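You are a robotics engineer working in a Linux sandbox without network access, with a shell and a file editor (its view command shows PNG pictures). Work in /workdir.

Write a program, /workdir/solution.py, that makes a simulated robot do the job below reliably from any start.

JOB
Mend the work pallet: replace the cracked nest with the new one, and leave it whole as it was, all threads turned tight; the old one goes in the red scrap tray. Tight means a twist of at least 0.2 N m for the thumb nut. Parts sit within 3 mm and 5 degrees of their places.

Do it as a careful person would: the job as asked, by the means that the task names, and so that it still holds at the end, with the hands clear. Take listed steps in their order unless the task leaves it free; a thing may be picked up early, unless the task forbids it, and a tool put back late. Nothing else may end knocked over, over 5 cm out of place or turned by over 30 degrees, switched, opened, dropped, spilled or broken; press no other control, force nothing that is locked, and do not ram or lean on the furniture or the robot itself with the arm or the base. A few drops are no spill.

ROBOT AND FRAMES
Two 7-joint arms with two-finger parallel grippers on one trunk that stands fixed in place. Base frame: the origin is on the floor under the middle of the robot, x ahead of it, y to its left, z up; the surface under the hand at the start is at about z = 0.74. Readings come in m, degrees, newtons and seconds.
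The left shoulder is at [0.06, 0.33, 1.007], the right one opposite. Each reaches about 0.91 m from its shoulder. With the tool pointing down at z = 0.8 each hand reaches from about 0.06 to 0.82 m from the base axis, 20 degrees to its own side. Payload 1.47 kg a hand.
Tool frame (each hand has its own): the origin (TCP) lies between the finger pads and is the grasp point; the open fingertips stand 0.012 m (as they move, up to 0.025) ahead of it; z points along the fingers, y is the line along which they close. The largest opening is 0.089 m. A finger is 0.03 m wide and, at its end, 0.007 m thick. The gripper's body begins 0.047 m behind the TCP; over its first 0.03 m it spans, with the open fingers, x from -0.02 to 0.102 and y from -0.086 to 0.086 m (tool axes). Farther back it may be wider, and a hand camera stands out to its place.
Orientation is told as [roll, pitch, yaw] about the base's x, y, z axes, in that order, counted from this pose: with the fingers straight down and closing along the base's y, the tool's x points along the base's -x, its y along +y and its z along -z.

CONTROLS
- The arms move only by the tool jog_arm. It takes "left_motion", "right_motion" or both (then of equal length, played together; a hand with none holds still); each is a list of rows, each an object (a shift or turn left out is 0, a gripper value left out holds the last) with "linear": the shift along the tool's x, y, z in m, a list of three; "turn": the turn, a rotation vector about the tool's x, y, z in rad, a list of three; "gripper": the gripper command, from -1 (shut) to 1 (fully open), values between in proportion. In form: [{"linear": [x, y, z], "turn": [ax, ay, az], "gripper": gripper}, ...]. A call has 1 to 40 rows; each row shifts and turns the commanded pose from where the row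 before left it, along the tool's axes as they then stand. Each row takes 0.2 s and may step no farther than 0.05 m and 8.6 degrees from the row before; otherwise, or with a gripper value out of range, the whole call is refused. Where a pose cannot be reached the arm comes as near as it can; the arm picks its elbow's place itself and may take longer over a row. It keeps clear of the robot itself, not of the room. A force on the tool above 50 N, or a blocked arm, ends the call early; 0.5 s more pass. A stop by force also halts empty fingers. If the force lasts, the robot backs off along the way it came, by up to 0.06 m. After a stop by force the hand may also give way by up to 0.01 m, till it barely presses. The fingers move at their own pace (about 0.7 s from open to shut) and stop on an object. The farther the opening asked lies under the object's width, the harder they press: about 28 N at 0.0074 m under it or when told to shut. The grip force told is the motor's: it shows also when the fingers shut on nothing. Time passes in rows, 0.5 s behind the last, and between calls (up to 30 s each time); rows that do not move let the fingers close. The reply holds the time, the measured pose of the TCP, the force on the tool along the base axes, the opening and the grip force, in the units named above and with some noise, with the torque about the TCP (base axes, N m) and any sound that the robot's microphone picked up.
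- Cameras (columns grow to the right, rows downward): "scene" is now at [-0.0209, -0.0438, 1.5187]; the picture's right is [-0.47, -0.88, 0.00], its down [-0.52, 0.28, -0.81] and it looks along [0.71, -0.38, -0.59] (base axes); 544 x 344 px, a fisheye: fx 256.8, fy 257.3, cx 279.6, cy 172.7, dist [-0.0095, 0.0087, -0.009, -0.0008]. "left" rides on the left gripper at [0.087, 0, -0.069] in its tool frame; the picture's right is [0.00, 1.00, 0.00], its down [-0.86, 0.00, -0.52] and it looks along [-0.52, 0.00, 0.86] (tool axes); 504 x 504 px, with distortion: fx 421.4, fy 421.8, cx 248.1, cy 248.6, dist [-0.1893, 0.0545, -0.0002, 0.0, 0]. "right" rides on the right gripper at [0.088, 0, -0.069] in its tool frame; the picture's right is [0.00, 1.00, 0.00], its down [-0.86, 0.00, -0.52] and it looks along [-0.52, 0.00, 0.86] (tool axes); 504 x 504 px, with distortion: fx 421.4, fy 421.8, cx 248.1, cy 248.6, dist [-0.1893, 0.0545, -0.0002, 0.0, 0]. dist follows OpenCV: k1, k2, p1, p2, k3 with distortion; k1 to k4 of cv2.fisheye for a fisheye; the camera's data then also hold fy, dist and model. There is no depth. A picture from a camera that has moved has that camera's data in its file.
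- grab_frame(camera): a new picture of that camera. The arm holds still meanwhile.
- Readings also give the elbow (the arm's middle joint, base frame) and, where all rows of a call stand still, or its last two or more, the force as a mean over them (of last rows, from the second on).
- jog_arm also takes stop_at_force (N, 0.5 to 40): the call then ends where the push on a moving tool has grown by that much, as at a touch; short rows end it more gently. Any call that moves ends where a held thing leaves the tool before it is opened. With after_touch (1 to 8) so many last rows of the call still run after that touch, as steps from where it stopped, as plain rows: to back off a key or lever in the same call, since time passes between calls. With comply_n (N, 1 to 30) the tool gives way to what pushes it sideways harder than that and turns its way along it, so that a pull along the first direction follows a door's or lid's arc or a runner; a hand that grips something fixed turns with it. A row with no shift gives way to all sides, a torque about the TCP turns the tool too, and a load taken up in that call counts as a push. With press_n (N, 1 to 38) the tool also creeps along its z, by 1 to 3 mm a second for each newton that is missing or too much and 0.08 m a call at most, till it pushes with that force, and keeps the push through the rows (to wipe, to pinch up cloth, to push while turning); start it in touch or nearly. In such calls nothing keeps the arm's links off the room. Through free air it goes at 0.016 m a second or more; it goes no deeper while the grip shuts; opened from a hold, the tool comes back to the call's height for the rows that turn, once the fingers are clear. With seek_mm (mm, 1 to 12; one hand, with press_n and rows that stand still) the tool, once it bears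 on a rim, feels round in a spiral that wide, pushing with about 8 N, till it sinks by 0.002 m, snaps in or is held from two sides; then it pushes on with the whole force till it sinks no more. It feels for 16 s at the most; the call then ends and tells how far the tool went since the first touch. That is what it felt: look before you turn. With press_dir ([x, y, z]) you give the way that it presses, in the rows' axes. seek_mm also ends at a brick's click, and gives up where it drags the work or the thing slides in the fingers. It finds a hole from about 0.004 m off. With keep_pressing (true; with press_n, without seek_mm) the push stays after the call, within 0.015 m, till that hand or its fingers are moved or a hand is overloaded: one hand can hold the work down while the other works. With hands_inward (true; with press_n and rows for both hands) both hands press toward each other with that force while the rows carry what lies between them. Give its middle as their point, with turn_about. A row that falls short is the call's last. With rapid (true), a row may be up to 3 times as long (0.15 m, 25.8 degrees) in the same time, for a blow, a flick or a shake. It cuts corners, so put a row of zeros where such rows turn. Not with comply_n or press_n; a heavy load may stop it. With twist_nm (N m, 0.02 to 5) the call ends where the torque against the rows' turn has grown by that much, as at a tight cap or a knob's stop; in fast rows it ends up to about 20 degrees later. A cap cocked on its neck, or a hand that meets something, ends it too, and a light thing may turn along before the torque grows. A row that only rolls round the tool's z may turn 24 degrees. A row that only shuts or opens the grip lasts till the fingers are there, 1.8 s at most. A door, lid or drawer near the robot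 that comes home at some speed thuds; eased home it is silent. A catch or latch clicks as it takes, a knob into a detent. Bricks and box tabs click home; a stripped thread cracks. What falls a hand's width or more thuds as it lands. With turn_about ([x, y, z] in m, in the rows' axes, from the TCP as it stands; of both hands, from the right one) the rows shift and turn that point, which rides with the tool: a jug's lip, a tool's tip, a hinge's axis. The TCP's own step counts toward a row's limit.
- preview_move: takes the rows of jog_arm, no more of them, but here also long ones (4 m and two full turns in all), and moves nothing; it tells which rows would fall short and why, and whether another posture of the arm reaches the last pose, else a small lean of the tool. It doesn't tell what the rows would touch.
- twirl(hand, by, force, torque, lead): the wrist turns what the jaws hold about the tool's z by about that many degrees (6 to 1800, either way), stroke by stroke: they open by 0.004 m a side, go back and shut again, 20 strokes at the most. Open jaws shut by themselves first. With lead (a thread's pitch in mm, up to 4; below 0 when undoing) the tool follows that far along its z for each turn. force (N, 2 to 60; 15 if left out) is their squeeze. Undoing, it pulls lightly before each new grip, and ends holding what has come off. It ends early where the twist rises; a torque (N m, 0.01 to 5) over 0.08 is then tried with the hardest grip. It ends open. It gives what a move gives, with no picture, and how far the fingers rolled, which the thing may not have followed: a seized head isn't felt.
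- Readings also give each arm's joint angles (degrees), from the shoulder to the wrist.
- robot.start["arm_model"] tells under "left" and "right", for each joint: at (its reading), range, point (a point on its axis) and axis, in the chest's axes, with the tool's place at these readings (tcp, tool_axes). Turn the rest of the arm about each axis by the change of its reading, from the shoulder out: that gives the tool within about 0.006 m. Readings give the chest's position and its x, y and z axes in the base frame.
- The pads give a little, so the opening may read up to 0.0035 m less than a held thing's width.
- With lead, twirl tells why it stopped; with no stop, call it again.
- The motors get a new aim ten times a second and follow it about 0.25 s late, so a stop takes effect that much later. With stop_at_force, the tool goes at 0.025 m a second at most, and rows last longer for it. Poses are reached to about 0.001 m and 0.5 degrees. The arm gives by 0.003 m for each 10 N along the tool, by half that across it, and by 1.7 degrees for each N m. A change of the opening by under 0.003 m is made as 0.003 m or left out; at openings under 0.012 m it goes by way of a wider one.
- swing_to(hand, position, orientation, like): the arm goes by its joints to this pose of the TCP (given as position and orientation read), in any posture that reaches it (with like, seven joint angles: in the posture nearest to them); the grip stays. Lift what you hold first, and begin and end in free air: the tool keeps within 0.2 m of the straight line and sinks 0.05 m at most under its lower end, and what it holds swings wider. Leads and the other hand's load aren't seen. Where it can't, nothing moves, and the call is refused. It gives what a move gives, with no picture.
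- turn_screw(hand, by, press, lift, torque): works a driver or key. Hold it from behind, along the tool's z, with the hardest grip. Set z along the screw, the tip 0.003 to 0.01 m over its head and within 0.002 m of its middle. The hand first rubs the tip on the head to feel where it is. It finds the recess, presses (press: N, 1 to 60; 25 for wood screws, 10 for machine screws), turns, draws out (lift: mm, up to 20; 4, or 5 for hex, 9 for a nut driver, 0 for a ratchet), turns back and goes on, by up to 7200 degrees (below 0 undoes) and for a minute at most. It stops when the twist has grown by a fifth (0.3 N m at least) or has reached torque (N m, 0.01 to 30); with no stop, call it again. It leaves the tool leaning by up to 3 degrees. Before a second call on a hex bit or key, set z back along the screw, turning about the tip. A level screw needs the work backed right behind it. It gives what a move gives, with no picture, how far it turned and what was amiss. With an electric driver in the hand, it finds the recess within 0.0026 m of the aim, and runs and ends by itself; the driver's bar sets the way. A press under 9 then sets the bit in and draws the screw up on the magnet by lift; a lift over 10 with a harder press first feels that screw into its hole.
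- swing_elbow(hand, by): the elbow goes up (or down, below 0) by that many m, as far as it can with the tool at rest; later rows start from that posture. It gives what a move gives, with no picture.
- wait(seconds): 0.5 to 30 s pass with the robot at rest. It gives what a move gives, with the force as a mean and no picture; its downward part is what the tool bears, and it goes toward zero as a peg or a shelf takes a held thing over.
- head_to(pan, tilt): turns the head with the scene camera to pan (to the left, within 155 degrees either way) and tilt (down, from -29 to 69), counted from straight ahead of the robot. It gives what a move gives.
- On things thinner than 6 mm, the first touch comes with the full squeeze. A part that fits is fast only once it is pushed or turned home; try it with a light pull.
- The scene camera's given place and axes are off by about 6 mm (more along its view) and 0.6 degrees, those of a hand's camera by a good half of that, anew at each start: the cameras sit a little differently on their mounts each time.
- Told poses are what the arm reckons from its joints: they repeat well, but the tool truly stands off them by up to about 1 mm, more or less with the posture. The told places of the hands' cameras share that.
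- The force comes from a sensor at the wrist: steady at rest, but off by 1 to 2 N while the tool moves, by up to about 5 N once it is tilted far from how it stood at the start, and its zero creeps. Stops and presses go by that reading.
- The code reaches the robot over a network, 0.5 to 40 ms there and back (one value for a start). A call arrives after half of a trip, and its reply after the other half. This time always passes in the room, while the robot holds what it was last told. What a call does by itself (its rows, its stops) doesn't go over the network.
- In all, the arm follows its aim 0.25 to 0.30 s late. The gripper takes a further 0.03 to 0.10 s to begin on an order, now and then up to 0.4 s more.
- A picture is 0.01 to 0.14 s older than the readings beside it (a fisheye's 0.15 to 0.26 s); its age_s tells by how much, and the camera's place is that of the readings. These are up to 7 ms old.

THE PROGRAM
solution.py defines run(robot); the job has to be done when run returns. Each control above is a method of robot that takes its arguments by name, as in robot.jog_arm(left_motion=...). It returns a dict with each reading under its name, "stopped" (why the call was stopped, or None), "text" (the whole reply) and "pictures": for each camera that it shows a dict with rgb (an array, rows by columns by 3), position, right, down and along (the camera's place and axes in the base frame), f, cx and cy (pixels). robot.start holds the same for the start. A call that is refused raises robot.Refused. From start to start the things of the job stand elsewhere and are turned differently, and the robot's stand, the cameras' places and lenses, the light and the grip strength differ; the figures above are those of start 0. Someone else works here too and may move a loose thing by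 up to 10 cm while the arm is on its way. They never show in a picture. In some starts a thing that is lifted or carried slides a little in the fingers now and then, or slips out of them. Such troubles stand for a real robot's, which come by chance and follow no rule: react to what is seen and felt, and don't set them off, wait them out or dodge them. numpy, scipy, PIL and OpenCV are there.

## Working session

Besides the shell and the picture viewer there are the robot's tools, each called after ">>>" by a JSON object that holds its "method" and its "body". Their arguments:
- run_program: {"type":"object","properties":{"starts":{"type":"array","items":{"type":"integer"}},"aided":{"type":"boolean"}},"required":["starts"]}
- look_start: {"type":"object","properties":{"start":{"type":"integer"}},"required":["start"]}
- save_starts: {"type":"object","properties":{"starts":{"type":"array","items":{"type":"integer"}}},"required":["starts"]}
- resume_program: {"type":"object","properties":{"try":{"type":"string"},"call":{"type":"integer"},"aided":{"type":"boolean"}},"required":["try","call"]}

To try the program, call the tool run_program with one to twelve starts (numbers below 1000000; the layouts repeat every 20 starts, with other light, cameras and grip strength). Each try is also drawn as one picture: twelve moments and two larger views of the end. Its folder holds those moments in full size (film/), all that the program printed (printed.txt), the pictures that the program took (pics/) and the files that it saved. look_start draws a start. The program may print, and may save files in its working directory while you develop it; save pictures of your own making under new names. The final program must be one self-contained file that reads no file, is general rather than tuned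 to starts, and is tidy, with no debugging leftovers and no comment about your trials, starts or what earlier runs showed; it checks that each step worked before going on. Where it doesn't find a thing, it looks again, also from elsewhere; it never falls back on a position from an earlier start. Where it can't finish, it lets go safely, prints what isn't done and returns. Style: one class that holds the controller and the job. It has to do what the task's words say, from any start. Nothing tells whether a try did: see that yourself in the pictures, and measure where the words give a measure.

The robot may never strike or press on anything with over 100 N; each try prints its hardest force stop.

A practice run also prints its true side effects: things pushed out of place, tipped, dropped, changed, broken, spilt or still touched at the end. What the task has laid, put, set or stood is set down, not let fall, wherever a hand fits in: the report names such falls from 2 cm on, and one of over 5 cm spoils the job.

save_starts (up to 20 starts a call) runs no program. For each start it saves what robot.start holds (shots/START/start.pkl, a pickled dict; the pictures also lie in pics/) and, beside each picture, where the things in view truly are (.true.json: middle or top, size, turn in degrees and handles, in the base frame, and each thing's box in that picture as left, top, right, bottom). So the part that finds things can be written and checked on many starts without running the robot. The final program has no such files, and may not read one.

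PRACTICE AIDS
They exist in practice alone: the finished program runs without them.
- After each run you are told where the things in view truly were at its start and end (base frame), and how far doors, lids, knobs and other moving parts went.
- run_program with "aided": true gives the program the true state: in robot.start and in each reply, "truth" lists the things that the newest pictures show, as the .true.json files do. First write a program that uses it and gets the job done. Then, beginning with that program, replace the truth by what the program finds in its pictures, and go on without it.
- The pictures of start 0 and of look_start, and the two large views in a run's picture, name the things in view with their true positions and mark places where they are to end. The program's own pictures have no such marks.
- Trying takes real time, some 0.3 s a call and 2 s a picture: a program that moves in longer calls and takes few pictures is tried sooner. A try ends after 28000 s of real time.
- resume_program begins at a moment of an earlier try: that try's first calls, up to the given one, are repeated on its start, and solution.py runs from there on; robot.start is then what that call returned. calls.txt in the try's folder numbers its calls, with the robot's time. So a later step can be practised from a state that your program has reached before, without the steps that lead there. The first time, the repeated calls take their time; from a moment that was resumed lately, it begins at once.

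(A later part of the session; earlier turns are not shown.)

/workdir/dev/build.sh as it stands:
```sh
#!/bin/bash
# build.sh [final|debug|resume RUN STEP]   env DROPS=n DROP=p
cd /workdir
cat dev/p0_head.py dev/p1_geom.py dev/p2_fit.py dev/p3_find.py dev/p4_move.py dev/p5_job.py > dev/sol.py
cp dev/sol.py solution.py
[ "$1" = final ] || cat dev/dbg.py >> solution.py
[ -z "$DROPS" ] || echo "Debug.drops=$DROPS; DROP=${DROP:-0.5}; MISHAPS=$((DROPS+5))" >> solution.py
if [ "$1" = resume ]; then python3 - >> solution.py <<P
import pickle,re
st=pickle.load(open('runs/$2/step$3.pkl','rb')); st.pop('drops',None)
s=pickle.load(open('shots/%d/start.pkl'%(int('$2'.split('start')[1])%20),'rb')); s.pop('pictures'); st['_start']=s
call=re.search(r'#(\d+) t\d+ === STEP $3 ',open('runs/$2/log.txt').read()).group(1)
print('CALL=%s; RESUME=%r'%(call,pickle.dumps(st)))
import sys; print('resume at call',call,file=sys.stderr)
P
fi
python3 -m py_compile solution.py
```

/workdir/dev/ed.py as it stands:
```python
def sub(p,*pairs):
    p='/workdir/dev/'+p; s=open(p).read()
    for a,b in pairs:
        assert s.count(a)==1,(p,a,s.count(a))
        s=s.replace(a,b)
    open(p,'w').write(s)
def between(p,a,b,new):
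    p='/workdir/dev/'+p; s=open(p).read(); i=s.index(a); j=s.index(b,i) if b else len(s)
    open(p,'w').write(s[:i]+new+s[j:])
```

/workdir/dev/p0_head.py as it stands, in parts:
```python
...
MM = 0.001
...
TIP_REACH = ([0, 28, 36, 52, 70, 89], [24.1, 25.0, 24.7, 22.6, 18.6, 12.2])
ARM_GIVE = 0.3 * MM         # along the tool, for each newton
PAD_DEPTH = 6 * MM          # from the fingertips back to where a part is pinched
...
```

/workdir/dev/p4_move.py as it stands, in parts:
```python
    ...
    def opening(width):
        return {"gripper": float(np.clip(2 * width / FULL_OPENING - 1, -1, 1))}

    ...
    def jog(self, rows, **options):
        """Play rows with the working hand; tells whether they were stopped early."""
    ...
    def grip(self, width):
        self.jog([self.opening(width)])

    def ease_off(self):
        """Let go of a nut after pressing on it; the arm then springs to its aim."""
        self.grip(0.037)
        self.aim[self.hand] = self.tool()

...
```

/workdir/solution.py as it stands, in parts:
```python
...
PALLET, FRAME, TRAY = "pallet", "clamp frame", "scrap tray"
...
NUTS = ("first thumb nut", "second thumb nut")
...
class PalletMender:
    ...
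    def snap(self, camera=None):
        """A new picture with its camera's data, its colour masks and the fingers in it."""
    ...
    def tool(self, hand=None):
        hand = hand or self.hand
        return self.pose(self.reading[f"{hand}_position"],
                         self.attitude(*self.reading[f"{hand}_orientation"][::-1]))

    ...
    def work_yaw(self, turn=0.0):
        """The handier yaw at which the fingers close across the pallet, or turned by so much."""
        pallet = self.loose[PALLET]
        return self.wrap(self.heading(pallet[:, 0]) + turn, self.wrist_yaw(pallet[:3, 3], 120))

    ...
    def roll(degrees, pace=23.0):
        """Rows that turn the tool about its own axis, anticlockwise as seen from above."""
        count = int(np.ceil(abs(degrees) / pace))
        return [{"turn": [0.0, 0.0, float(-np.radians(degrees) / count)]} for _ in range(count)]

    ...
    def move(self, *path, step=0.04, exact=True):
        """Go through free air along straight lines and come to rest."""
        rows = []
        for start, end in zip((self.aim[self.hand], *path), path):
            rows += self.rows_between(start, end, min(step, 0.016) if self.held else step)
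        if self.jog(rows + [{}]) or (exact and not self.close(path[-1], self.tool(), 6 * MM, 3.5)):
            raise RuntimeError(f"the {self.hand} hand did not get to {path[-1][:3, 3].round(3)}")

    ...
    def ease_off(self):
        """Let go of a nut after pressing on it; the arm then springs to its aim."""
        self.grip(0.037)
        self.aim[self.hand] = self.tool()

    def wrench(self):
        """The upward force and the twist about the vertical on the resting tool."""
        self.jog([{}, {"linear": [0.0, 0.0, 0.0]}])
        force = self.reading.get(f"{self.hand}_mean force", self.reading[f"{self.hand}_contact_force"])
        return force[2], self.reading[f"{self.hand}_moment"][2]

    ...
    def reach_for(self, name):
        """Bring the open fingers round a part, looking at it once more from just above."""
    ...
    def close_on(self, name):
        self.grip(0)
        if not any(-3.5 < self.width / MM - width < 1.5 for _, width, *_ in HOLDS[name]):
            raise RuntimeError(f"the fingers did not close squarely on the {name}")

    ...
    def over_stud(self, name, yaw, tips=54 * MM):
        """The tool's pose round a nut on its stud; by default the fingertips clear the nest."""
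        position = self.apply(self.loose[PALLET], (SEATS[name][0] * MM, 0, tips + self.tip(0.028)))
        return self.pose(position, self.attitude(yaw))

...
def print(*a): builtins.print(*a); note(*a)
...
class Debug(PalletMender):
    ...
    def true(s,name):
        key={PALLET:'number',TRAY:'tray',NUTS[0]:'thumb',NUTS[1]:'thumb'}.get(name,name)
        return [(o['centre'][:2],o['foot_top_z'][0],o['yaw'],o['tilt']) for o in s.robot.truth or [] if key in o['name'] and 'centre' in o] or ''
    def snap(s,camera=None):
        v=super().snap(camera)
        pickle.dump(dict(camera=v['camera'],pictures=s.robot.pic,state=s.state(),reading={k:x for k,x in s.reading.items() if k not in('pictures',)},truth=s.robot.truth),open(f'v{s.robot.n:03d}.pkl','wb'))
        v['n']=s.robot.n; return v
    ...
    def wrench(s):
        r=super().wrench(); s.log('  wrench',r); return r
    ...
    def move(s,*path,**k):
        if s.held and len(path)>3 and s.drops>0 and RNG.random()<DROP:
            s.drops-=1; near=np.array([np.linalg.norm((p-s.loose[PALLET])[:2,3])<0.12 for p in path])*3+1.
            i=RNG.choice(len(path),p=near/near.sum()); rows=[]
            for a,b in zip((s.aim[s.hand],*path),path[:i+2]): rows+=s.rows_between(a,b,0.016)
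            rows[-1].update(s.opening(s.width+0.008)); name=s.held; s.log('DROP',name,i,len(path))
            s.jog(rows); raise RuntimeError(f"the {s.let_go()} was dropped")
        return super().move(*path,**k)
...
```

>>> {"method": "resume_program", "body": {"try": "021_start45", "call": 23, "aided": true}}

```text
start 45: the program ran to its end; ended at 80 s after 31 calls; force stops 0; side effects: p4 nut1 is still touched; picture: runs/022_start45/film.png
truly, at the start (base frame, m): number four pallet middle [0.488, 0.022, 0.763], turned -112.0 degrees; new nest middle [0.536, 0.227, 0.755], turned 24.0 degrees; clamp frame middle [0.488, 0.022, 0.77], turned -112.0 degrees; thumb nut middle [0.508, 0.072, 0.787], turned -112.0 degrees; thumb nut middle [0.468, -0.028, 0.787], turned -112.0 degrees; cracked nest middle [0.488, 0.022, 0.775], turned -112.0 degrees; red scrap tray top [0.56, -0.18, 0.744], turned -90.0 degrees; red scrap tray middle [0.56, -0.18, 0.755], turned -90.0 degrees; pallet leaflet middle [0.794, -0.023, 0.873], turned -105.0 degrees
truly, at the end (base frame, m): number four pallet middle [0.488, 0.023, 0.763], turned -112.0 degrees; new nest middle [0.536, 0.227, 0.755], turned 24.0 degrees; clamp frame middle [0.488, 0.023, 0.77], turned -112.0 degrees; thumb nut middle [0.508, 0.073, 0.787], turned -112.0 degrees; thumb nut middle [0.467, -0.027, 0.789], turned 159.0 degrees; cracked nest middle [0.488, 0.024, 0.775], turned -112.0 degrees; red scrap tray top [0.56, -0.18, 0.744], turned -90.0 degrees; red scrap tray middle [0.56, -0.18, 0.755], turned -90.0 degrees; pallet leaflet middle [0.794, -0.023, 0.873], turned -105.0 degrees
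1 [] z 9.9 aim 9.8 F -0.2 w 0.0389 rows dz 0.0
4 [] z 18.3 aim 18.4 F -0.2 w 0.0389 rows dz 8.6
2 [] z 11.0 aim 11.0 F -0.3 w 0.0389 rows dz -7.4
4 ['stop_at_force'] z -7.0 aim -7.0 F -0.4 w 0.0389 rows dz -18.0
3 [] z -1.2 aim -1.2 F -0.2 w 0.0389 rows dz 5.8
1 [] z -0.9 aim -1.2 F 0.5 w 0.0266 rows dz 0.0
6 ['press_n'] z -0.9 aim -2.7 F 5.6 w 0.0266 rows dz 0.0
ft_moment: [0.05, 0.05, -0.03]
left_gripper_width: 0.0266
left_finger_force: 27.6
left_joint angles: [39.7, 24.3, 1.5, 110.8, -0.8, 44.8, -55.3]
left_elbow: [0.1889, 0.221, 1.253]
right_position: [0.3398, -0.4198, 1.0502]
right_orientation: [0.1, 0.1, -52.8]
right_contact_force: [0.0, -0.1, 0.3]
right_moment: [0.01, 0.0, -0.01]
right_gripper_width: 0.0888
right_finger_force: 0.1
right_joint angles: [-9.4, -36.8, -6.2, 135.5, -3.6, 81.2, -141.0]
right_elbow: [-0.0731, -0.3139, 1.2729]
left joints allow a turn about the tool's z of: [150.0, -270.0]
chest position: [-0.0001, 0.0002, 1.0069]
chest axes: [[1.0, 0.0, 0.0001], [0.0, 1.0, -0.0001], [-0.0001, 0.0001, 1.0]]
head pan, tilt: [0.0, 57.9]
3 [] z -0.9 aim -2.7 F 6.0 w 0.0266 rows dz 0.0
1 [] z -1.0 aim -2.7 F -0.3 w 0.0363 rows dz 0.0
3 [] z -0.9 aim -2.0 F -0.6 w 0.0363 rows dz 0.0
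3 [] z -0.9 aim -1.5 F -0.2 w 0.0363 rows dz 0.0
3 [] z -4.1 aim -2.5 F -0.2 w 0.0363 rows dz 0.0
2 [] z -0.7 aim 0.0 F -0.1 w 0.0363 rows dz 3.0
2 [] z 2.1 aim 2.6 F 0.2 w 0.0363 rows dz 3.0
1 [] z 2.1 aim 2.6 F -0.4 w 0.0396 rows dz 0.0
6 [] z 17.9 aim 17.9 F -0.3 w 0.0396 rows dz 15.3
2 [] z 10.3 aim 10.7 F -0.5 w 0.0396 rows dz -6.9
4 ['stop_at_force'] z -7.5 aim -7.0 F -0.3 w 0.0396 rows dz -17.7
8 [] z 0.5 aim 0.2 F 2.4 w 0.0274 rows dz 7.0
6 ['twist_nm'] z 0.9 aim 0.2 F 2.5 w 0.0274 rows dz 0.0
10 [] z -0.7 aim -0.3 F 0.0 w 0.0274 rows dz -0.2
6 ['twist_nm'] z -0.2 aim -0.3 F 0.1 w 0.0274 rows dz 0.0
10 [] z -0.2 aim -0.1 F -0.1 w 0.0274 rows dz 0.3
10 ['twist_nm', 'press_n'] z 0.1 aim -1.1 F 3.4 w 0.0274 rows dz 0.0
1 [] z 0.1 aim -1.1 F -0.1 w 0.0363 rows dz 0.0
10 [] z -2.5 aim -1.0 F -0.1 w 0.0274 rows dz -0.1
6 ['twist_nm'] z -2.2 aim -1.0 F 0.3 w 0.0274 rows dz 0.0
10 [] z -2.0 aim -0.8 F -0.4 w 0.0266 rows dz 1.0
6 ['twist_nm'] z -1.5 aim -0.8 F -0.2 w 0.0266 rows dz 0.0
```

```bash
cd /workdir/dev; cat > /tmp/e.py <<'E'
import sys; sys.path.insert(0,'/workdir/dev')
from ed import *
sub('p4_move.py',('''        """Let go of a nut after pressing on it; the arm then springs to its aim."""
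        self.grip(0.037)
''','''        """Let go of a nut and take back the depth that pressing on it has added to the arm's aim."""
        self.jog([self.opening(0.037), {"linear": [0.0, 0.0, -4 * MM]}, {}])
'''))
sub('p0_head.py',('ARM_GIVE = 0.3 * MM         # along the tool, for each newton','ARM_GIVE = 0.5 * MM         # how far the aim runs ahead of a pressing tool, for each newton'))
E
python3 /tmp/e.py; DROPS=6 DROP=0.25 ./build.sh debug; rm -rf ../runs/00[2-9]_* ../runs/01[0-3]_*
```

```text
(no output)
```

>>> {"method": "run_program", "body": {"starts": [47,52,53,54,55,56,57,58,59,63,61,68], "aided": true}}

```text
start 47: the program ran to its end; ended at 1071 s after 643 calls; force stops 0; side effects: none; picture: runs/023_start47/film.png
truly, at the start (base frame, m): number four pallet middle [0.365, -0.091, 0.763], turned -84.0 degrees; new nest middle [0.463, 0.08, 0.755], turned 160.0 degrees; clamp frame middle [0.365, -0.091, 0.77], turned -84.0 degrees; thumb nut middle [0.359, -0.037, 0.787], turned -84.0 degrees; thumb nut middle [0.371, -0.145, 0.787], turned -84.0 degrees; cracked nest middle [0.365, -0.091, 0.775], turned -84.0 degrees; red scrap tray top [0.46, -0.28, 0.744], turned -90.0 degrees; red scrap tray middle [0.46, -0.28, 0.755], turned -90.0 degrees; pallet leaflet middle [0.677, -0.023, 0.873], turned -101.0 degrees
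truly, at the end (base frame, m): number four pallet middle [0.378, -0.082, 0.763], turned -75.0 degrees; new nest middle [0.378, -0.082, 0.775], turned 104.0 degrees; clamp frame middle [0.379, -0.082, 0.77], turned -76.0 degrees; thumb nut middle [0.365, -0.03, 0.787], turned 154.0 degrees; thumb nut middle [0.392, -0.134, 0.787], turned -146.0 degrees; cracked nest middle [0.465, -0.28, 0.759], turned -24.0 degrees; red scrap tray top [0.462, -0.28, 0.744], turned -91.0 degrees; red scrap tray middle [0.462, -0.28, 0.755], turned -91.0 degrees
Mishap: the cracked nest was dropped.
Mishap: the cracked nest was dropped.
Mishap: the cracked nest was dropped.
Mishap: the cracked nest was dropped (feel).
Mishap: the new nest was dropped.
The first thumb nut is tight at 0.29 N m.
Mishap: the second thumb nut was dropped.
The second thumb nut is tight at 0.31 N m.
The pallet is mended.

start 52: the program ran to its end; ended at 858 s after 508 calls; force stops 0; side effects: none; picture: runs/023_start52/film.png
truly, at the start (base frame, m): number four pallet middle [0.463, 0.13, 0.763], turned -76.0 degrees; new nest middle [0.44, -0.02, 0.755], turned -58.0 degrees; clamp frame middle [0.463, 0.13, 0.77], turned -76.0 degrees; thumb nut middle [0.45, 0.183, 0.787], turned -76.0 degrees; thumb nut middle [0.475, 0.078, 0.787], turned -76.0 degrees; cracked nest middle [0.463, 0.13, 0.775], turned -76.0 degrees; red scrap tray top [0.499, -0.173, 0.744], turned 85.0 degrees; red scrap tray middle [0.499, -0.173, 0.755], turned 85.0 degrees; pallet leaflet middle [0.771, -0.018, 0.873], turned -97.0 degrees
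truly, at the end (base frame, m): number four pallet middle [0.472, 0.135, 0.763], turned -80.0 degrees; new nest middle [0.473, 0.135, 0.775], turned -80.0 degrees; clamp frame middle [0.473, 0.135, 0.77], turned -80.0 degrees; thumb nut middle [0.463, 0.188, 0.787], turned 170.0 degrees; thumb nut middle [0.482, 0.082, 0.787], turned -159.0 degrees; cracked nest middle [0.499, -0.173, 0.759], turned -77.0 degrees; red scrap tray top [0.499, -0.173, 0.744], turned 85.0 degrees; red scrap tray middle [0.499, -0.173, 0.755], turned 85.0 degrees
Mishap: the first thumb nut was dropped.
The first thumb nut is tight at 0.31 N m.
Mishap: the fingers did not close squarely on the second thumb nut.
The second thumb nut is tight at 0.32 N m.
The pallet is mended.

start 53: the program ran to its end; ended at 986 s after 551 calls; force stops 0; side effects: none; picture: runs/023_start53/film.png
truly, at the start (base frame, m): number four pallet middle [0.414, 0.028, 0.763], turned -102.0 degrees; new nest middle [0.434, 0.225, 0.755], turned 109.0 degrees; clamp frame middle [0.414, 0.028, 0.77], turned -102.0 degrees; thumb nut middle [0.425, 0.08, 0.787], turned -102.0 degrees; thumb nut middle [0.402, -0.025, 0.787], turned -102.0 degrees; cracked nest middle [0.414, 0.028, 0.775], turned -102.0 degrees; red scrap tray top [0.51, -0.18, 0.744], turned -90.0 degrees; red scrap tray middle [0.51, -0.18, 0.755], turned -90.0 degrees; pallet leaflet middle [0.721, 0.114, 0.873], turned -101.0 degrees
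truly, at the end (base frame, m): number four pallet middle [0.42, 0.019, 0.763], turned -93.0 degrees; new nest middle [0.42, 0.019, 0.775], turned 87.0 degrees; clamp frame middle [0.42, 0.019, 0.77], turned -93.0 degrees; thumb nut middle [0.423, 0.073, 0.787], turned 178.0 degrees; thumb nut middle [0.417, -0.035, 0.787], turned -70.0 degrees; cracked nest middle [0.511, -0.18, 0.759], turned -71.0 degrees; red scrap tray top [0.51, -0.18, 0.744], turned -90.0 degrees; red scrap tray middle [0.51, -0.18, 0.755], turned -90.0 degrees
Mishap: the clamp frame slipped out of the fingers.
Mishap: the cracked nest was dropped (feel).
Mishap: the clamp frame was dropped.
Mishap: the clamp frame was dropped.
The first thumb nut is tight at 0.32 N m.
The second thumb nut is tight at 0.29 N m.
The pallet is mended.

start 54: the program ran to its end; ended at 1069 s after 648 calls; force stops 0; side effects: none; picture: runs/023_start54/film.png
truly, at the start (base frame, m): number four pallet middle [0.358, -0.014, 0.763], turned -68.0 degrees; new nest middle [0.403, 0.157, 0.755], turned 101.0 degrees; clamp frame middle [0.358, -0.014, 0.77], turned -68.0 degrees; thumb nut middle [0.337, 0.036, 0.787], turned -68.0 degrees; thumb nut middle [0.378, -0.064, 0.787], turned -68.0 degrees; cracked nest middle [0.358, -0.014, 0.775], turned -68.0 degrees; red scrap tray top [0.46, -0.28, 0.744], turned -90.0 degrees; red scrap tray middle [0.46, -0.28, 0.755], turned -90.0 degrees; pallet leaflet middle [0.711, -0.057, 0.873], turned -82.0 degrees
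truly, at the end (base frame, m): number four pallet middle [0.35, -0.021, 0.763], turned -52.0 degrees; new nest middle [0.35, -0.021, 0.775], turned 128.0 degrees; clamp frame middle [0.351, -0.021, 0.77], turned -52.0 degrees; thumb nut middle [0.316, 0.021, 0.787], turned -134.0 degrees; thumb nut middle [0.383, -0.064, 0.787], turned -90.0 degrees; cracked nest middle [0.466, -0.279, 0.759], turned -78.0 degrees; red scrap tray top [0.46, -0.28, 0.744], turned -90.0 degrees; red scrap tray middle [0.46, -0.28, 0.755], turned -90.0 degrees
Mishap: the first thumb nut slipped out of the fingers.
Mishap: the cracked nest was dropped.
Mishap: the first thumb nut was dropped.
Mishap: the first thumb nut was dropped (feel).
Mishap: the first thumb nut was dropped (feel).
Mishap: the first thumb nut was dropped.
Mishap: the first thumb nut was dropped.
The first thumb nut is tight at 0.30 N m.
The second thumb nut is tight at 0.32 N m.
The pallet is mended.

start 55: the program ran to its end; ended at 1220 s after 694 calls; force stops 0; side effects: none; picture: runs/023_start55/film.png
truly, at the start (base frame, m): number four pallet middle [0.433, -0.006, 0.763], turned -133.0 degrees; new nest middle [0.349, 0.223, 0.755], turned -100.0 degrees; clamp frame middle [0.433, -0.006, 0.77], turned -133.0 degrees; thumb nut middle [0.469, 0.034, 0.787], turned -133.0 degrees; thumb nut middle [0.396, -0.046, 0.787], turned -133.0 degrees; cracked nest middle [0.433, -0.006, 0.775], turned -133.0 degrees; red scrap tray top [0.46, -0.23, 0.744], turned -90.0 degrees; red scrap tray middle [0.46, -0.23, 0.755], turned -90.0 degrees; pallet leaflet middle [0.703, 0.127, 0.873], turned -76.0 degrees
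truly, at the end (base frame, m): number four pallet middle [0.444, -0.001, 0.763], turned -123.0 degrees; new nest middle [0.444, 0.0, 0.775], turned -123.0 degrees; clamp frame middle [0.445, -0.001, 0.77], turned -123.0 degrees; thumb nut middle [0.474, 0.045, 0.787], turned -67.0 degrees; thumb nut middle [0.415, -0.046, 0.787], turned -141.0 degrees; cracked nest middle [0.461, -0.229, 0.759], turned -72.0 degrees; red scrap tray top [0.46, -0.23, 0.744], turned -90.0 degrees; red scrap tray middle [0.46, -0.23, 0.755], turned -90.0 degrees
Mishap: the first thumb nut was dropped.
Mishap: the first thumb nut was dropped.
Mishap: the second thumb nut was dropped.
Mishap: the second thumb nut was dropped (feel).
Mishap: the second thumb nut was dropped (feel).
Mishap: the clamp frame was dropped.
The first thumb nut is tight at 0.32 N m.
The second thumb nut is tight at 0.31 N m.
The pallet is mended.

start 56: the program ran to its end; ended at 987 s after 592 calls; force stops 0; side effects: none; picture: runs/023_start56/film.png
truly, at the start (base frame, m): number four pallet middle [0.335, 0.12, 0.763], turned -104.0 degrees; new nest middle [0.459, 0.072, 0.755], turned -176.0 degrees; clamp frame middle [0.335, 0.12, 0.77], turned -104.0 degrees; thumb nut middle [0.349, 0.172, 0.787], turned -104.0 degrees; thumb nut middle [0.322, 0.067, 0.787], turned -104.0 degrees; cracked nest middle [0.335, 0.12, 0.775], turned -104.0 degrees; red scrap tray top [0.46, -0.13, 0.744], turned -90.0 degrees; red scrap tray middle [0.46, -0.13, 0.755], turned -90.0 degrees; pallet leaflet middle [0.698, 0.062, 0.873], turned -94.0 degrees
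truly, at the end (base frame, m): number four pallet middle [0.335, 0.116, 0.763], turned -108.0 degrees; new nest middle [0.335, 0.117, 0.775], turned -108.0 degrees; clamp frame middle [0.335, 0.117, 0.77], turned -108.0 degrees; thumb nut middle [0.352, 0.168, 0.787], turned -50.0 degrees; thumb nut middle [0.318, 0.065, 0.787], turned 27.0 degrees; cracked nest middle [0.462, -0.13, 0.759], turned -134.0 degrees; red scrap tray top [0.46, -0.13, 0.744], turned -90.0 degrees; red scrap tray middle [0.46, -0.13, 0.755], turned -90.0 degrees
Mishap: the first thumb nut was dropped (feel).
Mishap: the second thumb nut was dropped.
Mishap: the clamp frame was dropped (feel).
Mishap: the new nest was dropped.
Mishap: the new nest was dropped (feel).
Mishap: the new nest was dropped.
The first thumb nut is tight at 0.29 N m.
The second thumb nut is tight at 0.31 N m.
The pallet is mended.

start 57: the program ran to its end; ended at 944 s after 552 calls; force stops 0; side effects: none; picture: runs/023_start57/film.png
truly, at the start (base frame, m): number four pallet middle [0.392, -0.003, 0.763], turned -84.0 degrees; new nest middle [0.457, 0.15, 0.755], turned 62.0 degrees; clamp frame middle [0.392, -0.003, 0.77], turned -84.0 degrees; thumb nut middle [0.386, 0.05, 0.787], turned -84.0 degrees; thumb nut middle [0.397, -0.057, 0.787], turned -84.0 degrees; cracked nest middle [0.392, -0.003, 0.775], turned -84.0 degrees; red scrap tray top [0.46, -0.23, 0.744], turned -90.0 degrees; red scrap tray middle [0.46, -0.23, 0.755], turned -90.0 degrees; pallet leaflet middle [0.694, 0.047, 0.873], turned -85.0 degrees
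truly, at the end (base frame, m): number four pallet middle [0.407, 0.005, 0.763], turned -87.0 degrees; new nest middle [0.407, 0.005, 0.775], turned 93.0 degrees; clamp frame middle [0.407, 0.005, 0.77], turned -86.0 degrees; thumb nut middle [0.403, 0.059, 0.787], turned 53.0 degrees; thumb nut middle [0.41, -0.049, 0.787], turned 98.0 degrees; cracked nest middle [0.461, -0.229, 0.759], turned -83.0 degrees; red scrap tray top [0.46, -0.23, 0.744], turned -90.0 degrees; red scrap tray middle [0.46, -0.23, 0.755], turned -90.0 degrees
Mishap: the first thumb nut was dropped.
Mishap: the second thumb nut slipped out of the fingers.
Mishap: the clamp frame was dropped.
Mishap: the clamp frame was dropped (feel).
The first thumb nut is tight at 0.31 N m.
The second thumb nut is tight at 0.33 N m.
The pallet is mended.

start 58: the program ran to its end; ended at 866 s after 514 calls; force stops 0; side effects: none; picture: runs/023_start58/film.png
truly, at the start (base frame, m): number four pallet middle [0.429, 0.196, 0.763], turned -109.0 degrees; new nest middle [0.553, 0.351, 0.755], turned 86.0 degrees; clamp frame middle [0.429, 0.196, 0.77], turned -109.0 degrees; thumb nut middle [0.447, 0.247, 0.787], turned -109.0 degrees; thumb nut middle [0.411, 0.145, 0.787], turned -109.0 degrees; cracked nest middle [0.429, 0.196, 0.775], turned -109.0 degrees; red scrap tray top [0.525, -0.006, 0.744], turned -86.0 degrees; red scrap tray middle [0.525, -0.006, 0.755], turned -86.0 degrees; pallet leaflet middle [0.77, 0.09, 0.873], turned -78.0 degrees
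truly, at the end (base frame, m): number four pallet middle [0.431, 0.197, 0.763], turned -113.0 degrees; new nest middle [0.431, 0.197, 0.775], turned 67.0 degrees; clamp frame middle [0.431, 0.198, 0.77], turned -112.0 degrees; thumb nut middle [0.452, 0.247, 0.787], turned -97.0 degrees; thumb nut middle [0.41, 0.147, 0.787], turned -103.0 degrees; cracked nest middle [0.527, -0.005, 0.759], turned -109.0 degrees; red scrap tray top [0.525, -0.006, 0.744], turned -86.0 degrees
Mishap: the clamp frame was dropped.
Mishap: the clamp frame was dropped (feel).
Mishap: the first thumb nut was dropped (feel).
The first thumb nut is tight at 0.32 N m.
The second thumb nut is tight at 0.31 N m.
The pallet is mended.

start 59: the program ran to its end; ended at 933 s after 534 calls; force stops 0; side effects: none; picture: runs/023_start59/film.png
truly, at the start (base frame, m): number four pallet middle [0.34, 0.043, 0.763], turned -127.0 degrees; new nest middle [0.482, 0.188, 0.755], turned -108.0 degrees; clamp frame middle [0.34, 0.043, 0.77], turned -127.0 degrees; thumb nut middle [0.373, 0.086, 0.787], turned -127.0 degrees; thumb nut middle [0.308, 0.0, 0.787], turned -127.0 degrees; cracked nest middle [0.34, 0.043, 0.775], turned -127.0 degrees; red scrap tray top [0.46, -0.18, 0.744], turned -90.0 degrees; red scrap tray middle [0.46, -0.18, 0.755], turned -90.0 degrees; pallet leaflet middle [0.645, 0.093, 0.873], turned -92.0 degrees
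truly, at the end (base frame, m): number four pallet middle [0.32, 0.056, 0.763], turned -113.0 degrees; new nest middle [0.319, 0.057, 0.775], turned -113.0 degrees; clamp frame middle [0.32, 0.057, 0.77], turned -113.0 degrees; thumb nut middle [0.341, 0.106, 0.787], turned 147.0 degrees; thumb nut middle [0.299, 0.007, 0.787], turned -74.0 degrees; cracked nest middle [0.462, -0.179, 0.759], turned -138.0 degrees; red scrap tray top [0.46, -0.18, 0.744], turned -90.0 degrees; red scrap tray middle [0.46, -0.18, 0.755], turned -90.0 degrees
Mishap: the first thumb nut slipped out of the fingers.
Mishap: the cracked nest was dropped (feel).
Mishap: the first thumb nut was dropped.
Mishap: the first thumb nut was dropped (feel).
The first thumb nut is tight at 0.32 N m.
The second thumb nut is tight at 0.32 N m.
The pallet is mended.

start 63: the program ran to its end; ended at 914 s after 510 calls; force stops 0; side effects: none; picture: runs/023_start63/film.png
truly, at the start (base frame, m): number four pallet middle [0.526, -0.07, 0.763], turned -74.0 degrees; new nest middle [0.377, -0.06, 0.755], turned -54.0 degrees; clamp frame middle [0.526, -0.07, 0.77], turned -74.0 degrees; thumb nut middle [0.511, -0.018, 0.787], turned -74.0 degrees; thumb nut middle [0.541, -0.122, 0.787], turned -74.0 degrees; cracked nest middle [0.526, -0.07, 0.775], turned -74.0 degrees; red scrap tray top [0.51, -0.28, 0.744], turned -90.0 degrees; red scrap tray middle [0.51, -0.28, 0.755], turned -90.0 degrees; pallet leaflet middle [0.77, -0.058, 0.873], turned -108.0 degrees
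truly, at the end (base frame, m): number four pallet middle [0.534, -0.067, 0.763], turned -69.0 degrees; new nest middle [0.533, -0.067, 0.775], turned 111.0 degrees; clamp frame middle [0.534, -0.067, 0.77], turned -69.0 degrees; thumb nut middle [0.515, -0.016, 0.787], turned -114.0 degrees; thumb nut middle [0.553, -0.117, 0.787], turned -121.0 degrees; cracked nest middle [0.511, -0.281, 0.759], turned -73.0 degrees; red scrap tray top [0.51, -0.28, 0.744], turned -90.0 degrees; red scrap tray middle [0.51, -0.28, 0.755], turned -90.0 degrees
Mishap: the first thumb nut was dropped (feel).
Mishap: the clamp frame was dropped (feel).
Mishap: the new nest was dropped.
The first thumb nut is tight at 0.32 N m.
The second thumb nut is tight at 0.31 N m.
The pallet is mended.

start 61: the program ran to its end; ended at 872 s after 507 calls; force stops 0; side effects: none; picture: runs/023_start61/film.png
truly, at the start (base frame, m): number four pallet middle [0.407, -0.056, 0.763], turned -101.0 degrees; new nest middle [0.334, 0.229, 0.755], turned 27.0 degrees; clamp frame middle [0.407, -0.056, 0.77], turned -101.0 degrees; thumb nut middle [0.417, -0.003, 0.787], turned -101.0 degrees; thumb nut middle [0.397, -0.109, 0.787], turned -101.0 degrees; cracked nest middle [0.407, -0.056, 0.775], turned -101.0 degrees; red scrap tray top [0.51, -0.23, 0.744], turned -90.0 degrees; red scrap tray middle [0.51, -0.23, 0.755], turned -90.0 degrees; pallet leaflet middle [0.656, 0.091, 0.873], turned -110.0 degrees
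truly, at the end (base frame, m): number four pallet middle [0.423, -0.055, 0.763], turned -87.0 degrees; new nest middle [0.423, -0.054, 0.775], turned 93.0 degrees; clamp frame middle [0.423, -0.054, 0.77], turned -87.0 degrees; thumb nut middle [0.42, -0.001, 0.787], turned -67.0 degrees; thumb nut middle [0.425, -0.109, 0.787], turned -66.0 degrees; cracked nest middle [0.512, -0.23, 0.759], turned -55.0 degrees; red scrap tray top [0.51, -0.23, 0.744], turned -90.0 degrees; red scrap tray middle [0.51, -0.23, 0.755], turned -90.0 degrees
Mishap: the second thumb nut was dropped (feel).
Mishap: the clamp frame was dropped.
Mishap: the first thumb nut was dropped (feel).
The first thumb nut is tight at 0.30 N m.
The second thumb nut is tight at 0.31 N m.
The pallet is mended.

start 68: the program ran to its end; ended at 887 s after 531 calls; force stops 0; side effects: none; picture: runs/023_start68/film.png
truly, at the start (base frame, m): number four pallet middle [0.33, 0.121, 0.763], turned -100.0 degrees; new nest middle [0.443, 0.105, 0.755], turned -100.0 degrees; clamp frame middle [0.33, 0.121, 0.77], turned -100.0 degrees; thumb nut middle [0.339, 0.174, 0.787], turned -100.0 degrees; thumb nut middle [0.321, 0.068, 0.787], turned -100.0 degrees; cracked nest middle [0.33, 0.121, 0.775], turned -100.0 degrees; red scrap tray top [0.421, -0.089, 0.744], turned 180.0 degrees; red scrap tray middle [0.421, -0.089, 0.755], turned 180.0 degrees; pallet leaflet middle [0.687, 0.147, 0.873], turned -95.0 degrees
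truly, at the end (base frame, m): number four pallet middle [0.367, 0.125, 0.763], turned -84.0 degrees; new nest middle [0.367, 0.125, 0.775], turned -84.0 degrees; clamp frame middle [0.367, 0.124, 0.77], turned -84.0 degrees; thumb nut middle [0.362, 0.178, 0.787], turned -60.0 degrees; thumb nut middle [0.372, 0.071, 0.787], turned -171.0 degrees; cracked nest middle [0.424, -0.089, 0.759], turned -141.0 degrees; red scrap tray top [0.421, -0.089, 0.744], turned 180.0 degrees
Mishap: the second thumb nut was dropped.
Mishap: the new nest was dropped (feel).
Mishap: the first thumb nut was dropped (feel).
The first thumb nut is tight at 0.31 N m.
The second thumb nut is tight at 0.30 N m.
The pallet is mended.
```

```bash
cd /workdir; grep -h "spun" runs/023_start*/log.txt | sed 's/.*\[//' | cut -d, -f1 | sort -n | tr '\n' ' '; echo; grep "MOVED number\|STEP\|spot pallet\|twist \|spun\|Mishap\|  jog" runs/023_start68/log.txt | sed 's/number four pallet//; s/\[0.0, 0.0, /[/' | cut -c1-135
```

```text
-1.0 -0.9 -0.8 -0.8 -0.7 -0.7 -0.6 -0.5 -0.5 -0.5 -0.3 -0.3 -0.3 -0.3 -0.2 -0.2 -0.2 -0.1 -0.1 -0.1 -0.1] -0.1] -0.0 0.0 0.1 0.1 0.1 0.2 0.2 0.2 0.2] 0.3 0.3 0.3 0.3 0.3 0.4 0.4 0.4 0.4 0.5 0.5 0.5 0.5 0.6 0.6] 0.7 0.7 0.8 0.9 0.9 0.9 1.0 1.0 1.1 1.4 1.7 
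#0 t0 === STEP 0 survey () cpu 0.4
#11 t19 spot pallet True [0.92] [329.8, 121.8, 741.7][80.2] [([0.33, 0.121], 0.74, -100.0, 0)]
#23 t35 === STEP 1 take_off ('first thumb nut',) cpu 1.8
#26 t37 spot pallet True [0.97] [330.7, 122.1, 740.2][81.0] [([0.33, 0.121], 0.74, -100.0, 0)]
#31 t44   jog 6 [6] False [0.322, 0.0689, 0.818] 95.7 F [-2.6, 3.1, 7.5] Mz -0.03 w 0.0273
  #37 MOVED  [0. 2. 1.] 10 []
#72 t156   spun False [0.3, 0.6, 0.3, 0.7, -0.3, -0.1, 0.6, 0.9, 0.4, 0.8, 0.1, 0.1, 0.0, 0.3, 0.3, 0.0, 0.4, 0.2, 0.2, 0.5]
#75 t158 spot pallet True [0.98] [331.8, 123.0, 740.2][81.7] [([0.33, 0.122], 0.74, -99.0, 0)]
#91 t174 === STEP 2 take_off ('second thumb nut',) cpu 2.6
#94 t177 spot pallet True [0.95] [333.5, 122.4, 740.2][82.2] [([0.331, 0.122], 0.74, -98.0, 0)]
  #99 MOVED  [ 2. -1.  0.] 6 ['press_n']
#99 t183   jog 6 [6] False [0.3407, 0.176, 0.8181] 97.0 F [-2.9, 1.4, 5.0] Mz -0.02 w 0.0273
#142 t291   spun False [0.3, -0.4, 0.0, 0.3, 0.5, 0.0, 0.5, 0.2, 0.3, -0.2, 0.8, 0.4, 0.6, -0.2, 0.6, 0.2, 0.3, 0.1, 0.2, -0.3, 0.4]
#145 t294 spot pallet True [0.95] [334.8, 123.1, 740.2][82.0] [([0.332, 0.123], 0.74, -99.0, 0)]
Mishap: the second thumb nut was dropped.
#162 t314 spot pallet True [0.91] [334.7, 123.5, 740.2][81.6] [([0.333, 0.123], 0.74, -99.0, 0)]
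#168 t320 === STEP 3 take_off ('second thumb nut',) cpu 4.9
#171 t324 spot pallet True [0.92] [335.3, 123.1, 740.2][81.6] [([0.333, 0.123], 0.74, -99.0, 0)]
  #175 MOVED  [19.  1. 19.] 6 ['twist_nm']
#175 t331   spun True [-0.1]
#178 t334 spot pallet True [0.1, 0.93, 0.19, 0.0, 0.74] [353.5, 123.3, 740.2][100.7] [([0.351, 0.123], 0.74, -80.0, 0)]
#181 t337 spot pallet True [0.93] [353.5, 123.3, 740.2][100.7] [([0.351, 0.123], 0.74, -80.0, 0)]
#189 t356   spun False [0.2, 0.3, -0.2]
#192 t359 spot pallet True [0.92] [354.3, 123.3, 740.2][100.1] [([0.352, 0.123], 0.74, -81.0, 0)]
#208 t375 === STEP 4 take_off ('clamp frame',) cpu 6.3
#211 t378 spot pallet True [0.93] [354.0, 123.2, 740.2][99.8] [([0.352, 0.123], 0.74, -81.0, 0)]
  #214 MOVED  [ 2.  0. -1.] 1 []
#224 t394 === STEP 5 scrap ('cracked nest',) cpu 6.8
#229 t403 spot pallet True [0.89] [354.6, 123.2, 740.2][100.1] [([0.353, 0.123], 0.74, -81.0, 0)]
#243 t418 === STEP 6 put_on ('new nest',) cpu 8.1
Mishap: the new nest was dropped (feel).
#259 t438 spot pallet True [0.76, 0.79, 0.99] [356.1, 123.6, 740.2][100.1] [([0.354, 0.123], 0.74, -80.0, 0)]
#265 t444 === STEP 7 put_on ('new nest',) cpu 10.3
#275 t457 spot pallet True [0.9] [355.6, 123.4, 740.2][100.2] [([0.354, 0.123], 0.74, -80.0, 0)]
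  #278 MOVED  [2. 0. 0.] 11 ['press_n']
#278 t463   jog 11 [5] False [0.3561, 0.1225, 0.7968] 98.8 F [-0.9, 1.1, 5.2] Mz -0.08 w 0.0318
#281 t465 spot pallet True [0.86] [357.0, 123.0, 740.2][99.6] [([0.355, 0.123], 0.74, -81.0, 0)]
#281 t465 === STEP 8 put_on ('clamp frame',) cpu 10.9
#291 t479 spot pallet True [0.98] [357.0, 123.2, 740.2][99.6] [([0.355, 0.123], 0.74, -81.0, 0)]
  #294 MOVED  [2. 0. 0.] 11 ['press_n']
#294 t484   jog 11 [5] False [0.3571, 0.1221, 0.7892] 99.1 F [0.4, -0.3, 0.3] Mz 0.02 w 0.0522
#297 t486 spot pallet True [0.88] [358.4, 123.1, 740.2][99.5] [([0.357, 0.123], 0.74, -81.0, 0)]
#297 t486 === STEP 9 screw_on ('first thumb nut',) cpu 11.5
Mishap: the first thumb nut was dropped (feel).
#313 t506 spot pallet True [0.91, 0.92, 1.0] [358.4, 123.1, 740.2][99.4] [([0.357, 0.123], 0.74, -81.0, 0)]
#319 t513 === STEP 10 screw_on ('first thumb nut',) cpu 13.4
#329 t526 spot pallet True [0.92] [357.6, 123.7, 740.2][99.5] [([0.357, 0.123], 0.74, -81.0, 0)]
#332 t531   jog 11 [5] False [0.3674, 0.0687, 0.8243] 99.4 F [-0.1, 0.1, 5.7] Mz 0.0 w 0.0273
#333 t534   jog 11 [5] False [0.3674, 0.0686, 0.8243] 99.5 F [0.4, 0.5, 5.4] Mz -0.02 w 0.0273
#335 t535 spot pallet True [0.92] [357.7, 123.7, 740.2][99.5] [([0.357, 0.123], 0.74, -81.0, 0)]
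#339 t541   jog 11 [5] False [0.3659, 0.0707, 0.8184] 99.3 F [-1.6, 2.1, 4.7] Mz -0.04 w 0.0273
#342 t543 spot pallet True [0.95] [358.2, 123.2, 740.2][99.8] [([0.357, 0.122], 0.74, -81.0, 0)]
#345 t545 spot pallet True [0.93] [358.2, 123.0, 740.2][99.8] [([0.357, 0.122], 0.74, -81.0, 0)]
#349 t552   jog 10 [0.11, 4] False [0.3674, 0.0695, 0.8189] -5.3 F [-0.7, 0.8, 2.4] Mz 0.01 w 0.028
#352 t560   jog 10 [0.11, 4] False [0.3682, 0.0695, 0.8186] -5.3 F [1.5, 1.8, 3.8] Mz 0.02 w 0.028
#379 t638   spun False [-0.2, -0.1, -0.7, -0.6, 0.7, -0.6, 0.3, -0.8, -0.4, -0.8, -0.5, -0.2, -0.5]
#382 t643 spot pallet True [0.96] [358.8, 124.4, 740.2][100.1] [([0.358, 0.123], 0.74, -81.0, 0)]
  #385 MOVED  [2. 1. 1.] 5 []
#393 t673 spot pallet True [0.94] [359.5, 125.4, 740.2][100.7] [([0.359, 0.125], 0.74, -80.0, 0)]
  #417 MOVED  [2. 1. 0.] 1 ['press_n', 'keep_pressing']
  #421 MOVED  [ 1.  0. -2.] 1 ['press_n', 'keep_pressing']
#422 t697 twist 0.31 [1, 6, 6, 10, 11, 14, 15, 19, 17, 15, 13, 10, 8, 3, 1, 14, 21, 25, 19, 24, 31, 26, 33] sunk 2.8 grip 27.8
#424 t700 spot pallet True [0.97] [364.2, 125.9, 740.2][98.8] [([0.362, 0.125], 0.74, -82.0, 0)]
#424 t700 === STEP 11 screw_on ('second thumb nut',) cpu 14.9
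#434 t711 spot pallet True [0.94] [364.5, 126.0, 740.2][98.9] [([0.362, 0.125], 0.74, -82.0, 0)]
#438 t717   jog 11 [5] False [0.3567, 0.1775, 0.8236] 98.9 F [0.6, 0.8, 4.9] Mz -0.02 w 0.028
#439 t720   jog 11 [5] False [0.3566, 0.1773, 0.8236] 99.0 F [0.9, 0.9, 3.7] Mz -0.02 w 0.028
#441 t721 spot pallet True [0.91] [364.7, 125.9, 740.2][98.9] [([0.362, 0.125], 0.74, -82.0, 0)]
#445 t727   jog 11 [5] False [0.3557, 0.1785, 0.8174] 98.6 F [-2.0, 1.6, 5.4] Mz -0.07 w 0.0276
#448 t729 spot pallet True [0.97] [365.6, 124.9, 740.2][98.7] [([0.363, 0.124], 0.74, -82.0, 0)]
#451 t731 spot pallet True [0.95] [365.6, 124.7, 740.2][98.7] [([0.363, 0.124], 0.74, -82.0, 0)]
  #454 MOVED  [2. 0. 0.] 6 []
#455 t739   jog 10 [0.11, 4] False [0.3571, 0.1786, 0.8191] 7.8 F [-0.9, 0.6, 3.0] Mz 0.0 w 0.0276
#458 t746   jog 10 [0.11, 4] False [0.3569, 0.1782, 0.8195] 8.0 F [-1.7, 1.6, 5.0] Mz 0.01 w 0.0273
#485 t823   spun False [0.0, -0.2, 1.1, -0.5, -1.0, 0.7, -0.8, 0.3, -0.5, -0.9, 0.7, -1.0, 0.0]
#488 t827 spot pallet True [0.93] [366.4, 125.0, 740.2][98.0] [([0.364, 0.125], 0.74, -83.0, 0)]
#501 t858 spot pallet True [0.92] [367.1, 125.3, 740.2][97.3] [([0.365, 0.125], 0.74, -83.0, 0)]
  #506 MOVED  [ 1.  0. -2.] 1 []
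  #507 MOVED  [2. 0. 0.] 2 ['press_n', 'keep_pressing']
#522 t877 twist 0.303 [-9, 1, 5, 11, 13, 17, 18, 19, 27, 19, 33, 29, 26, 16, 22] sunk 2.7 grip 27.9
#524 t880 spot pallet True [0.98] [368.8, 125.0, 740.2][96.3] [([0.367, 0.125], 0.74, -84.0, 0)]
#524 t880 === STEP 12 inspect () cpu 16.5
#526 t881 spot pallet True [0.99] [368.5, 125.0, 740.2][96.3] [([0.367, 0.125], 0.74, -84.0, 0)]
#528 t883 spot pallet True [0.97] [368.8, 124.9, 740.2][96.2] [([0.367, 0.125], 0.74, -84.0, 0)]
#528 t883 spot pallet True [0.97] [368.8, 124.9, 740.2][96.2] [([0.367, 0.125], 0.74, -84.0, 0)]
#528 t883 spot pallet True [0.97] [368.8, 124.9, 740.2][96.2] [([0.367, 0.125], 0.74, -84.0, 0)]
#528 t883 spot pallet True [0.97] [368.8, 124.9, 740.2][96.2] [([0.367, 0.125], 0.74, -84.0, 0)]
```

```bash
cd /workdir/dev; grep "STEP" ../runs/023_start52/log.txt | tail -2; grep "twist " ../runs/023_start52/log.txt; grep -B8 -A6 "squarely" ../runs/023_start52/log.txt | cut -c1-210; N=$(grep "STEP" ../runs/023_start52/log.txt | tail -1 | sed 's/.*STEP \([0-9]*\).*/\1/'); ./build.sh resume 023_start52 $N; cat > x_undo.py <<'E'
def go(s):
    for name in NUTS:
        s.reach_for(name); builtins.print('before',s.true(name))
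        start = s.over_stud(name, s.work_yaw() - 15, 52.8 * MM); s.move(start); zero=s.wrench()[1]; s.close_on(name)
        s.jog([{}] * 2, press_n=10, keep_pressing=True); out=[]
        for i in range(20):
            s.jog(s.roll(1.5), press_n=10, keep_pressing=True); m=round(100*(s.reading[s.hand+'_moment'][2]-zero)); s.snap()
            T=min(s.true(name),key=lambda t:np.linalg.norm(np.array(t[0])-s.tool()[:2,3])); out.append((m,round(T[2]-s.true(PALLET)[0][2])))
        builtins.print(out); s.ease_off()
Debug.run=go
E
cat x_undo.py >> ../solution.py
```

```text
#404 t681 === STEP 9 screw_on ('second thumb nut',) cpu 16.5
#501 t851 === STEP 10 inspect () cpu 17.9
#376 t644 twist 0.31 [1, 10, 12, 13, 11, 12, 10, 3, 2, 8, 15, 17, 24, 21, 28, 21, 33, 31, 32] sunk 3.1 grip 28.7
#499 t848 twist 0.32 [-1, 9, 11, 12, 13, 12, 10, 8, 2, 7, 15, 17, 18, 20, 25, 27, 30, 34, 32] sunk 2.4 grip 27.6
#351 t621 spot first thumb nut True [0.92] [-54.2, 0.1, 35.2][0.0, 0.0, 0.0] [([0.37, 0.04], 0.74, 136.0, 0), ([0.48, 0.082], 0.775, -140.0, 0)]
#355 t626   wrench (-0.35, 0.01)
  #374 MOVED number four pallet [2. 0. 1.] 1 ['press_n', 'keep_pressing']
#376 t644 twist 0.31 [1, 10, 12, 13, 11, 12, 10, 3, 2, 8, 15, 17, 24, 21, 28, 21, 33, 31, 32] sunk 3.1 grip 28.7
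#378 t647 spot pallet True [0.93] [470.6, 135.9, 740.1][0.0, 0.0, 103.0] [([0.47, 0.135], 0.74, -77.0, 0)]
The first thumb nut is tight at 0.31 N m.
#378 t647 === STEP 8 screw_on ('second thumb nut',) cpu 13.1
#381 t650 spot second thumb nut True [0.89] [370.0, 40.1, 740.1][0.0, 0.0, 34.6] [([0.37, 0.04], 0.74, 136.0, 0), ([0.482, 0.083], 0.775, -157.0, 0)]
Mishap: the fingers did not close squarely on the second thumb nut.
#392 t664 spot pallet True [0.96] [470.4, 135.8, 740.1][0.0, 0.0, 103.0] [([0.47, 0.135], 0.74, -77.0, 0)]
#398 t671 SEARCH 'second thumb nut' [394, 396, 398] [0.37, 0.0401, 0.7651] before [] cpu 0.9
#404 t681 SEARCH 'second thumb nut' [400, 402, 404] [0.2929, 0.0742, 0.7516] before [0.76, 0.82, 0.76, 0.8, 0.76, 0.8, 0.74, 0.8, 0.76, 0.8, 0.36, 0.48] cpu 0.9
#404 t681 SETTLED second thumb nut True  [0.84, 0.83, 0.84, 0.84, 0.84, 0.84, 0.85, 0.83, 0.85, 0.84, 0.46, 0.44] [293.0, 75.0, 753.0] lean 1 [([0.293, 0.074], 0.74, 136.0, 0), ([0.482, 0.083], 0.775, -157.0, 0
#404 t681 === STEP 9 screw_on ('second thumb nut',) cpu 16.5
#407 t686 spot second thumb nut True [0.94] [293.5, 74.4, 740.1][0.0, 0.0, 103.0] [([0.293, 0.074], 0.74, 136.0, 0), ([0.482, 0.083], 0.775, -157.0, 0)]resume at call 501
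```

>>> {"method": "resume_program", "body": {"try": "023_start52", "call": 501, "aided": true}}

```text
start 52: the program ran to its end; ended at 907 s after 100 calls; force stops 0; side effects: none; picture: runs/024_start52/film.png
truly, at the start (base frame, m): number four pallet middle [0.463, 0.13, 0.763], turned -76.0 degrees; new nest middle [0.44, -0.02, 0.755], turned -58.0 degrees; clamp frame middle [0.463, 0.13, 0.77], turned -76.0 degrees; thumb nut middle [0.45, 0.183, 0.787], turned -76.0 degrees; thumb nut middle [0.475, 0.078, 0.787], turned -76.0 degrees; cracked nest middle [0.463, 0.13, 0.775], turned -76.0 degrees; red scrap tray top [0.499, -0.173, 0.744], turned 85.0 degrees; red scrap tray middle [0.499, -0.173, 0.755], turned 85.0 degrees; pallet leaflet middle [0.771, -0.018, 0.873], turned -97.0 degrees
truly, at the end (base frame, m): number four pallet middle [0.475, 0.134, 0.763], turned -80.0 degrees; new nest middle [0.475, 0.134, 0.775], turned -80.0 degrees; clamp frame middle [0.476, 0.133, 0.77], turned -79.0 degrees; thumb nut middle [0.465, 0.187, 0.787], turned -171.0 degrees; thumb nut middle [0.485, 0.08, 0.787], turned -142.0 degrees; cracked nest middle [0.499, -0.173, 0.759], turned -77.0 degrees; red scrap tray top [0.499, -0.173, 0.744], turned 85.0 degrees; pallet leaflet middle [0.771, -0.018, 0.873], turned -97.0 degrees; red scrap tray middle [0.499, -0.173, 0.755], turned 85.0 degrees
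before [([0.463, 0.188], 0.775, 170.0, 0), ([0.482, 0.082], 0.775, -159.0, 0)]
[(-11, -79), (-9, -79), (-9, -79), (-8, -79), (-3, -79), (-2, -79), (-11, -78), (-13, -78), (-23, -78), (-28, -78), (-23, -77), (-21, -75), (-17, -74), (-15, -72), (-15, -71), (-14, -69), (-10, -68), (-10, -66), (-8, -64), (-6, -63)]
before [([0.464, 0.187], 0.775, 171.0, 0), ([0.484, 0.081], 0.775, -142.0, 0)]
[(-10, 251), (-10, 251), (-7, 251), (-2, 251), (-3, 251), (-11, 251), (-19, 251), (-26, 251), (-22, 252), (-19, 254), (-25, 255), (-22, 257), (-13, 258), (-13, 260), (-13, -99), (-14, -98), (-11, -96), (-9, -95), (-7, -93), (-9, -91)]
```

```bash
cd /workdir/dev; ./build.sh resume 023_start52 1; cat x_undo.py >> ../solution.py; grep -h "twist " ../runs/02[13]_*/log.txt | cut -d' ' -f4- | sed 's/, / /g' | sort | head -14
```

```text
0.263 [1 11 13 20 21 24 25 23 31 23 13 20] sunk 1.4 grip 27.3
0.29 [-3 4 12 19 18 19 24 23 19 27 28 32 18 30 29 20 29 26 24 18 20] sunk 3.0 grip 27.9
0.29 [-5 2 5 13 23 30 31 22 30 31 26 21 20 20] sunk 2.9 grip 27.9
0.29 [5 10 12 12 18 20 18 23 26 28 29 23 31 30 18 25 22 24 19 18] sunk 2.4 grip 28.0
0.293 [-3 12 17 14 14 14 8 7 1 7 18 21 21 27 23 24 28 32 25 21 26 18 17] sunk 4.2 grip 28.3
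0.293 [-3 3 5 7 11 12 9 16 21 21 22 28 26 23 22 31 29 25 28 22 22 17] sunk 3.3 grip 28.2
0.297 [2 8 8 6 0 4 17 20 24 23 27 30 29 26 17 20] sunk 3.3 grip 27.7
0.3 [-1 13 13 15 16 22 22 25 27 30 37 32 29 31 24 26 24] sunk 2.6 grip 28.1
0.3 [3 11 13 13 16 18 24 24 24 25 25 32 37 27 32 25 26 23] sunk 2.6 grip 27.8
0.303 [-3 11 16 15 20 17 22 17 28 27 34 30 31 36 28 30 23 19] sunk 2.5 grip 28.4
0.303 [-9 1 5 11 13 17 18 19 27 19 33 29 26 16 22] sunk 2.7 grip 27.9
0.307 [5 12 12 12 13 19 9 13 13 9 3 1 15 18 25 23 27 27 29 28 35 29 28 25 20 23] sunk 4.7 grip 27.8
0.31 [-1 11 12 15 15 24 28 26 26 26 32 35] sunk 1.0 grip 27.9
0.31 [-1 6 7 10 11 13 18 15 21 23 28 24 33 34 30 33 36] sunk 1.6 grip 28.0resume at call 23
```

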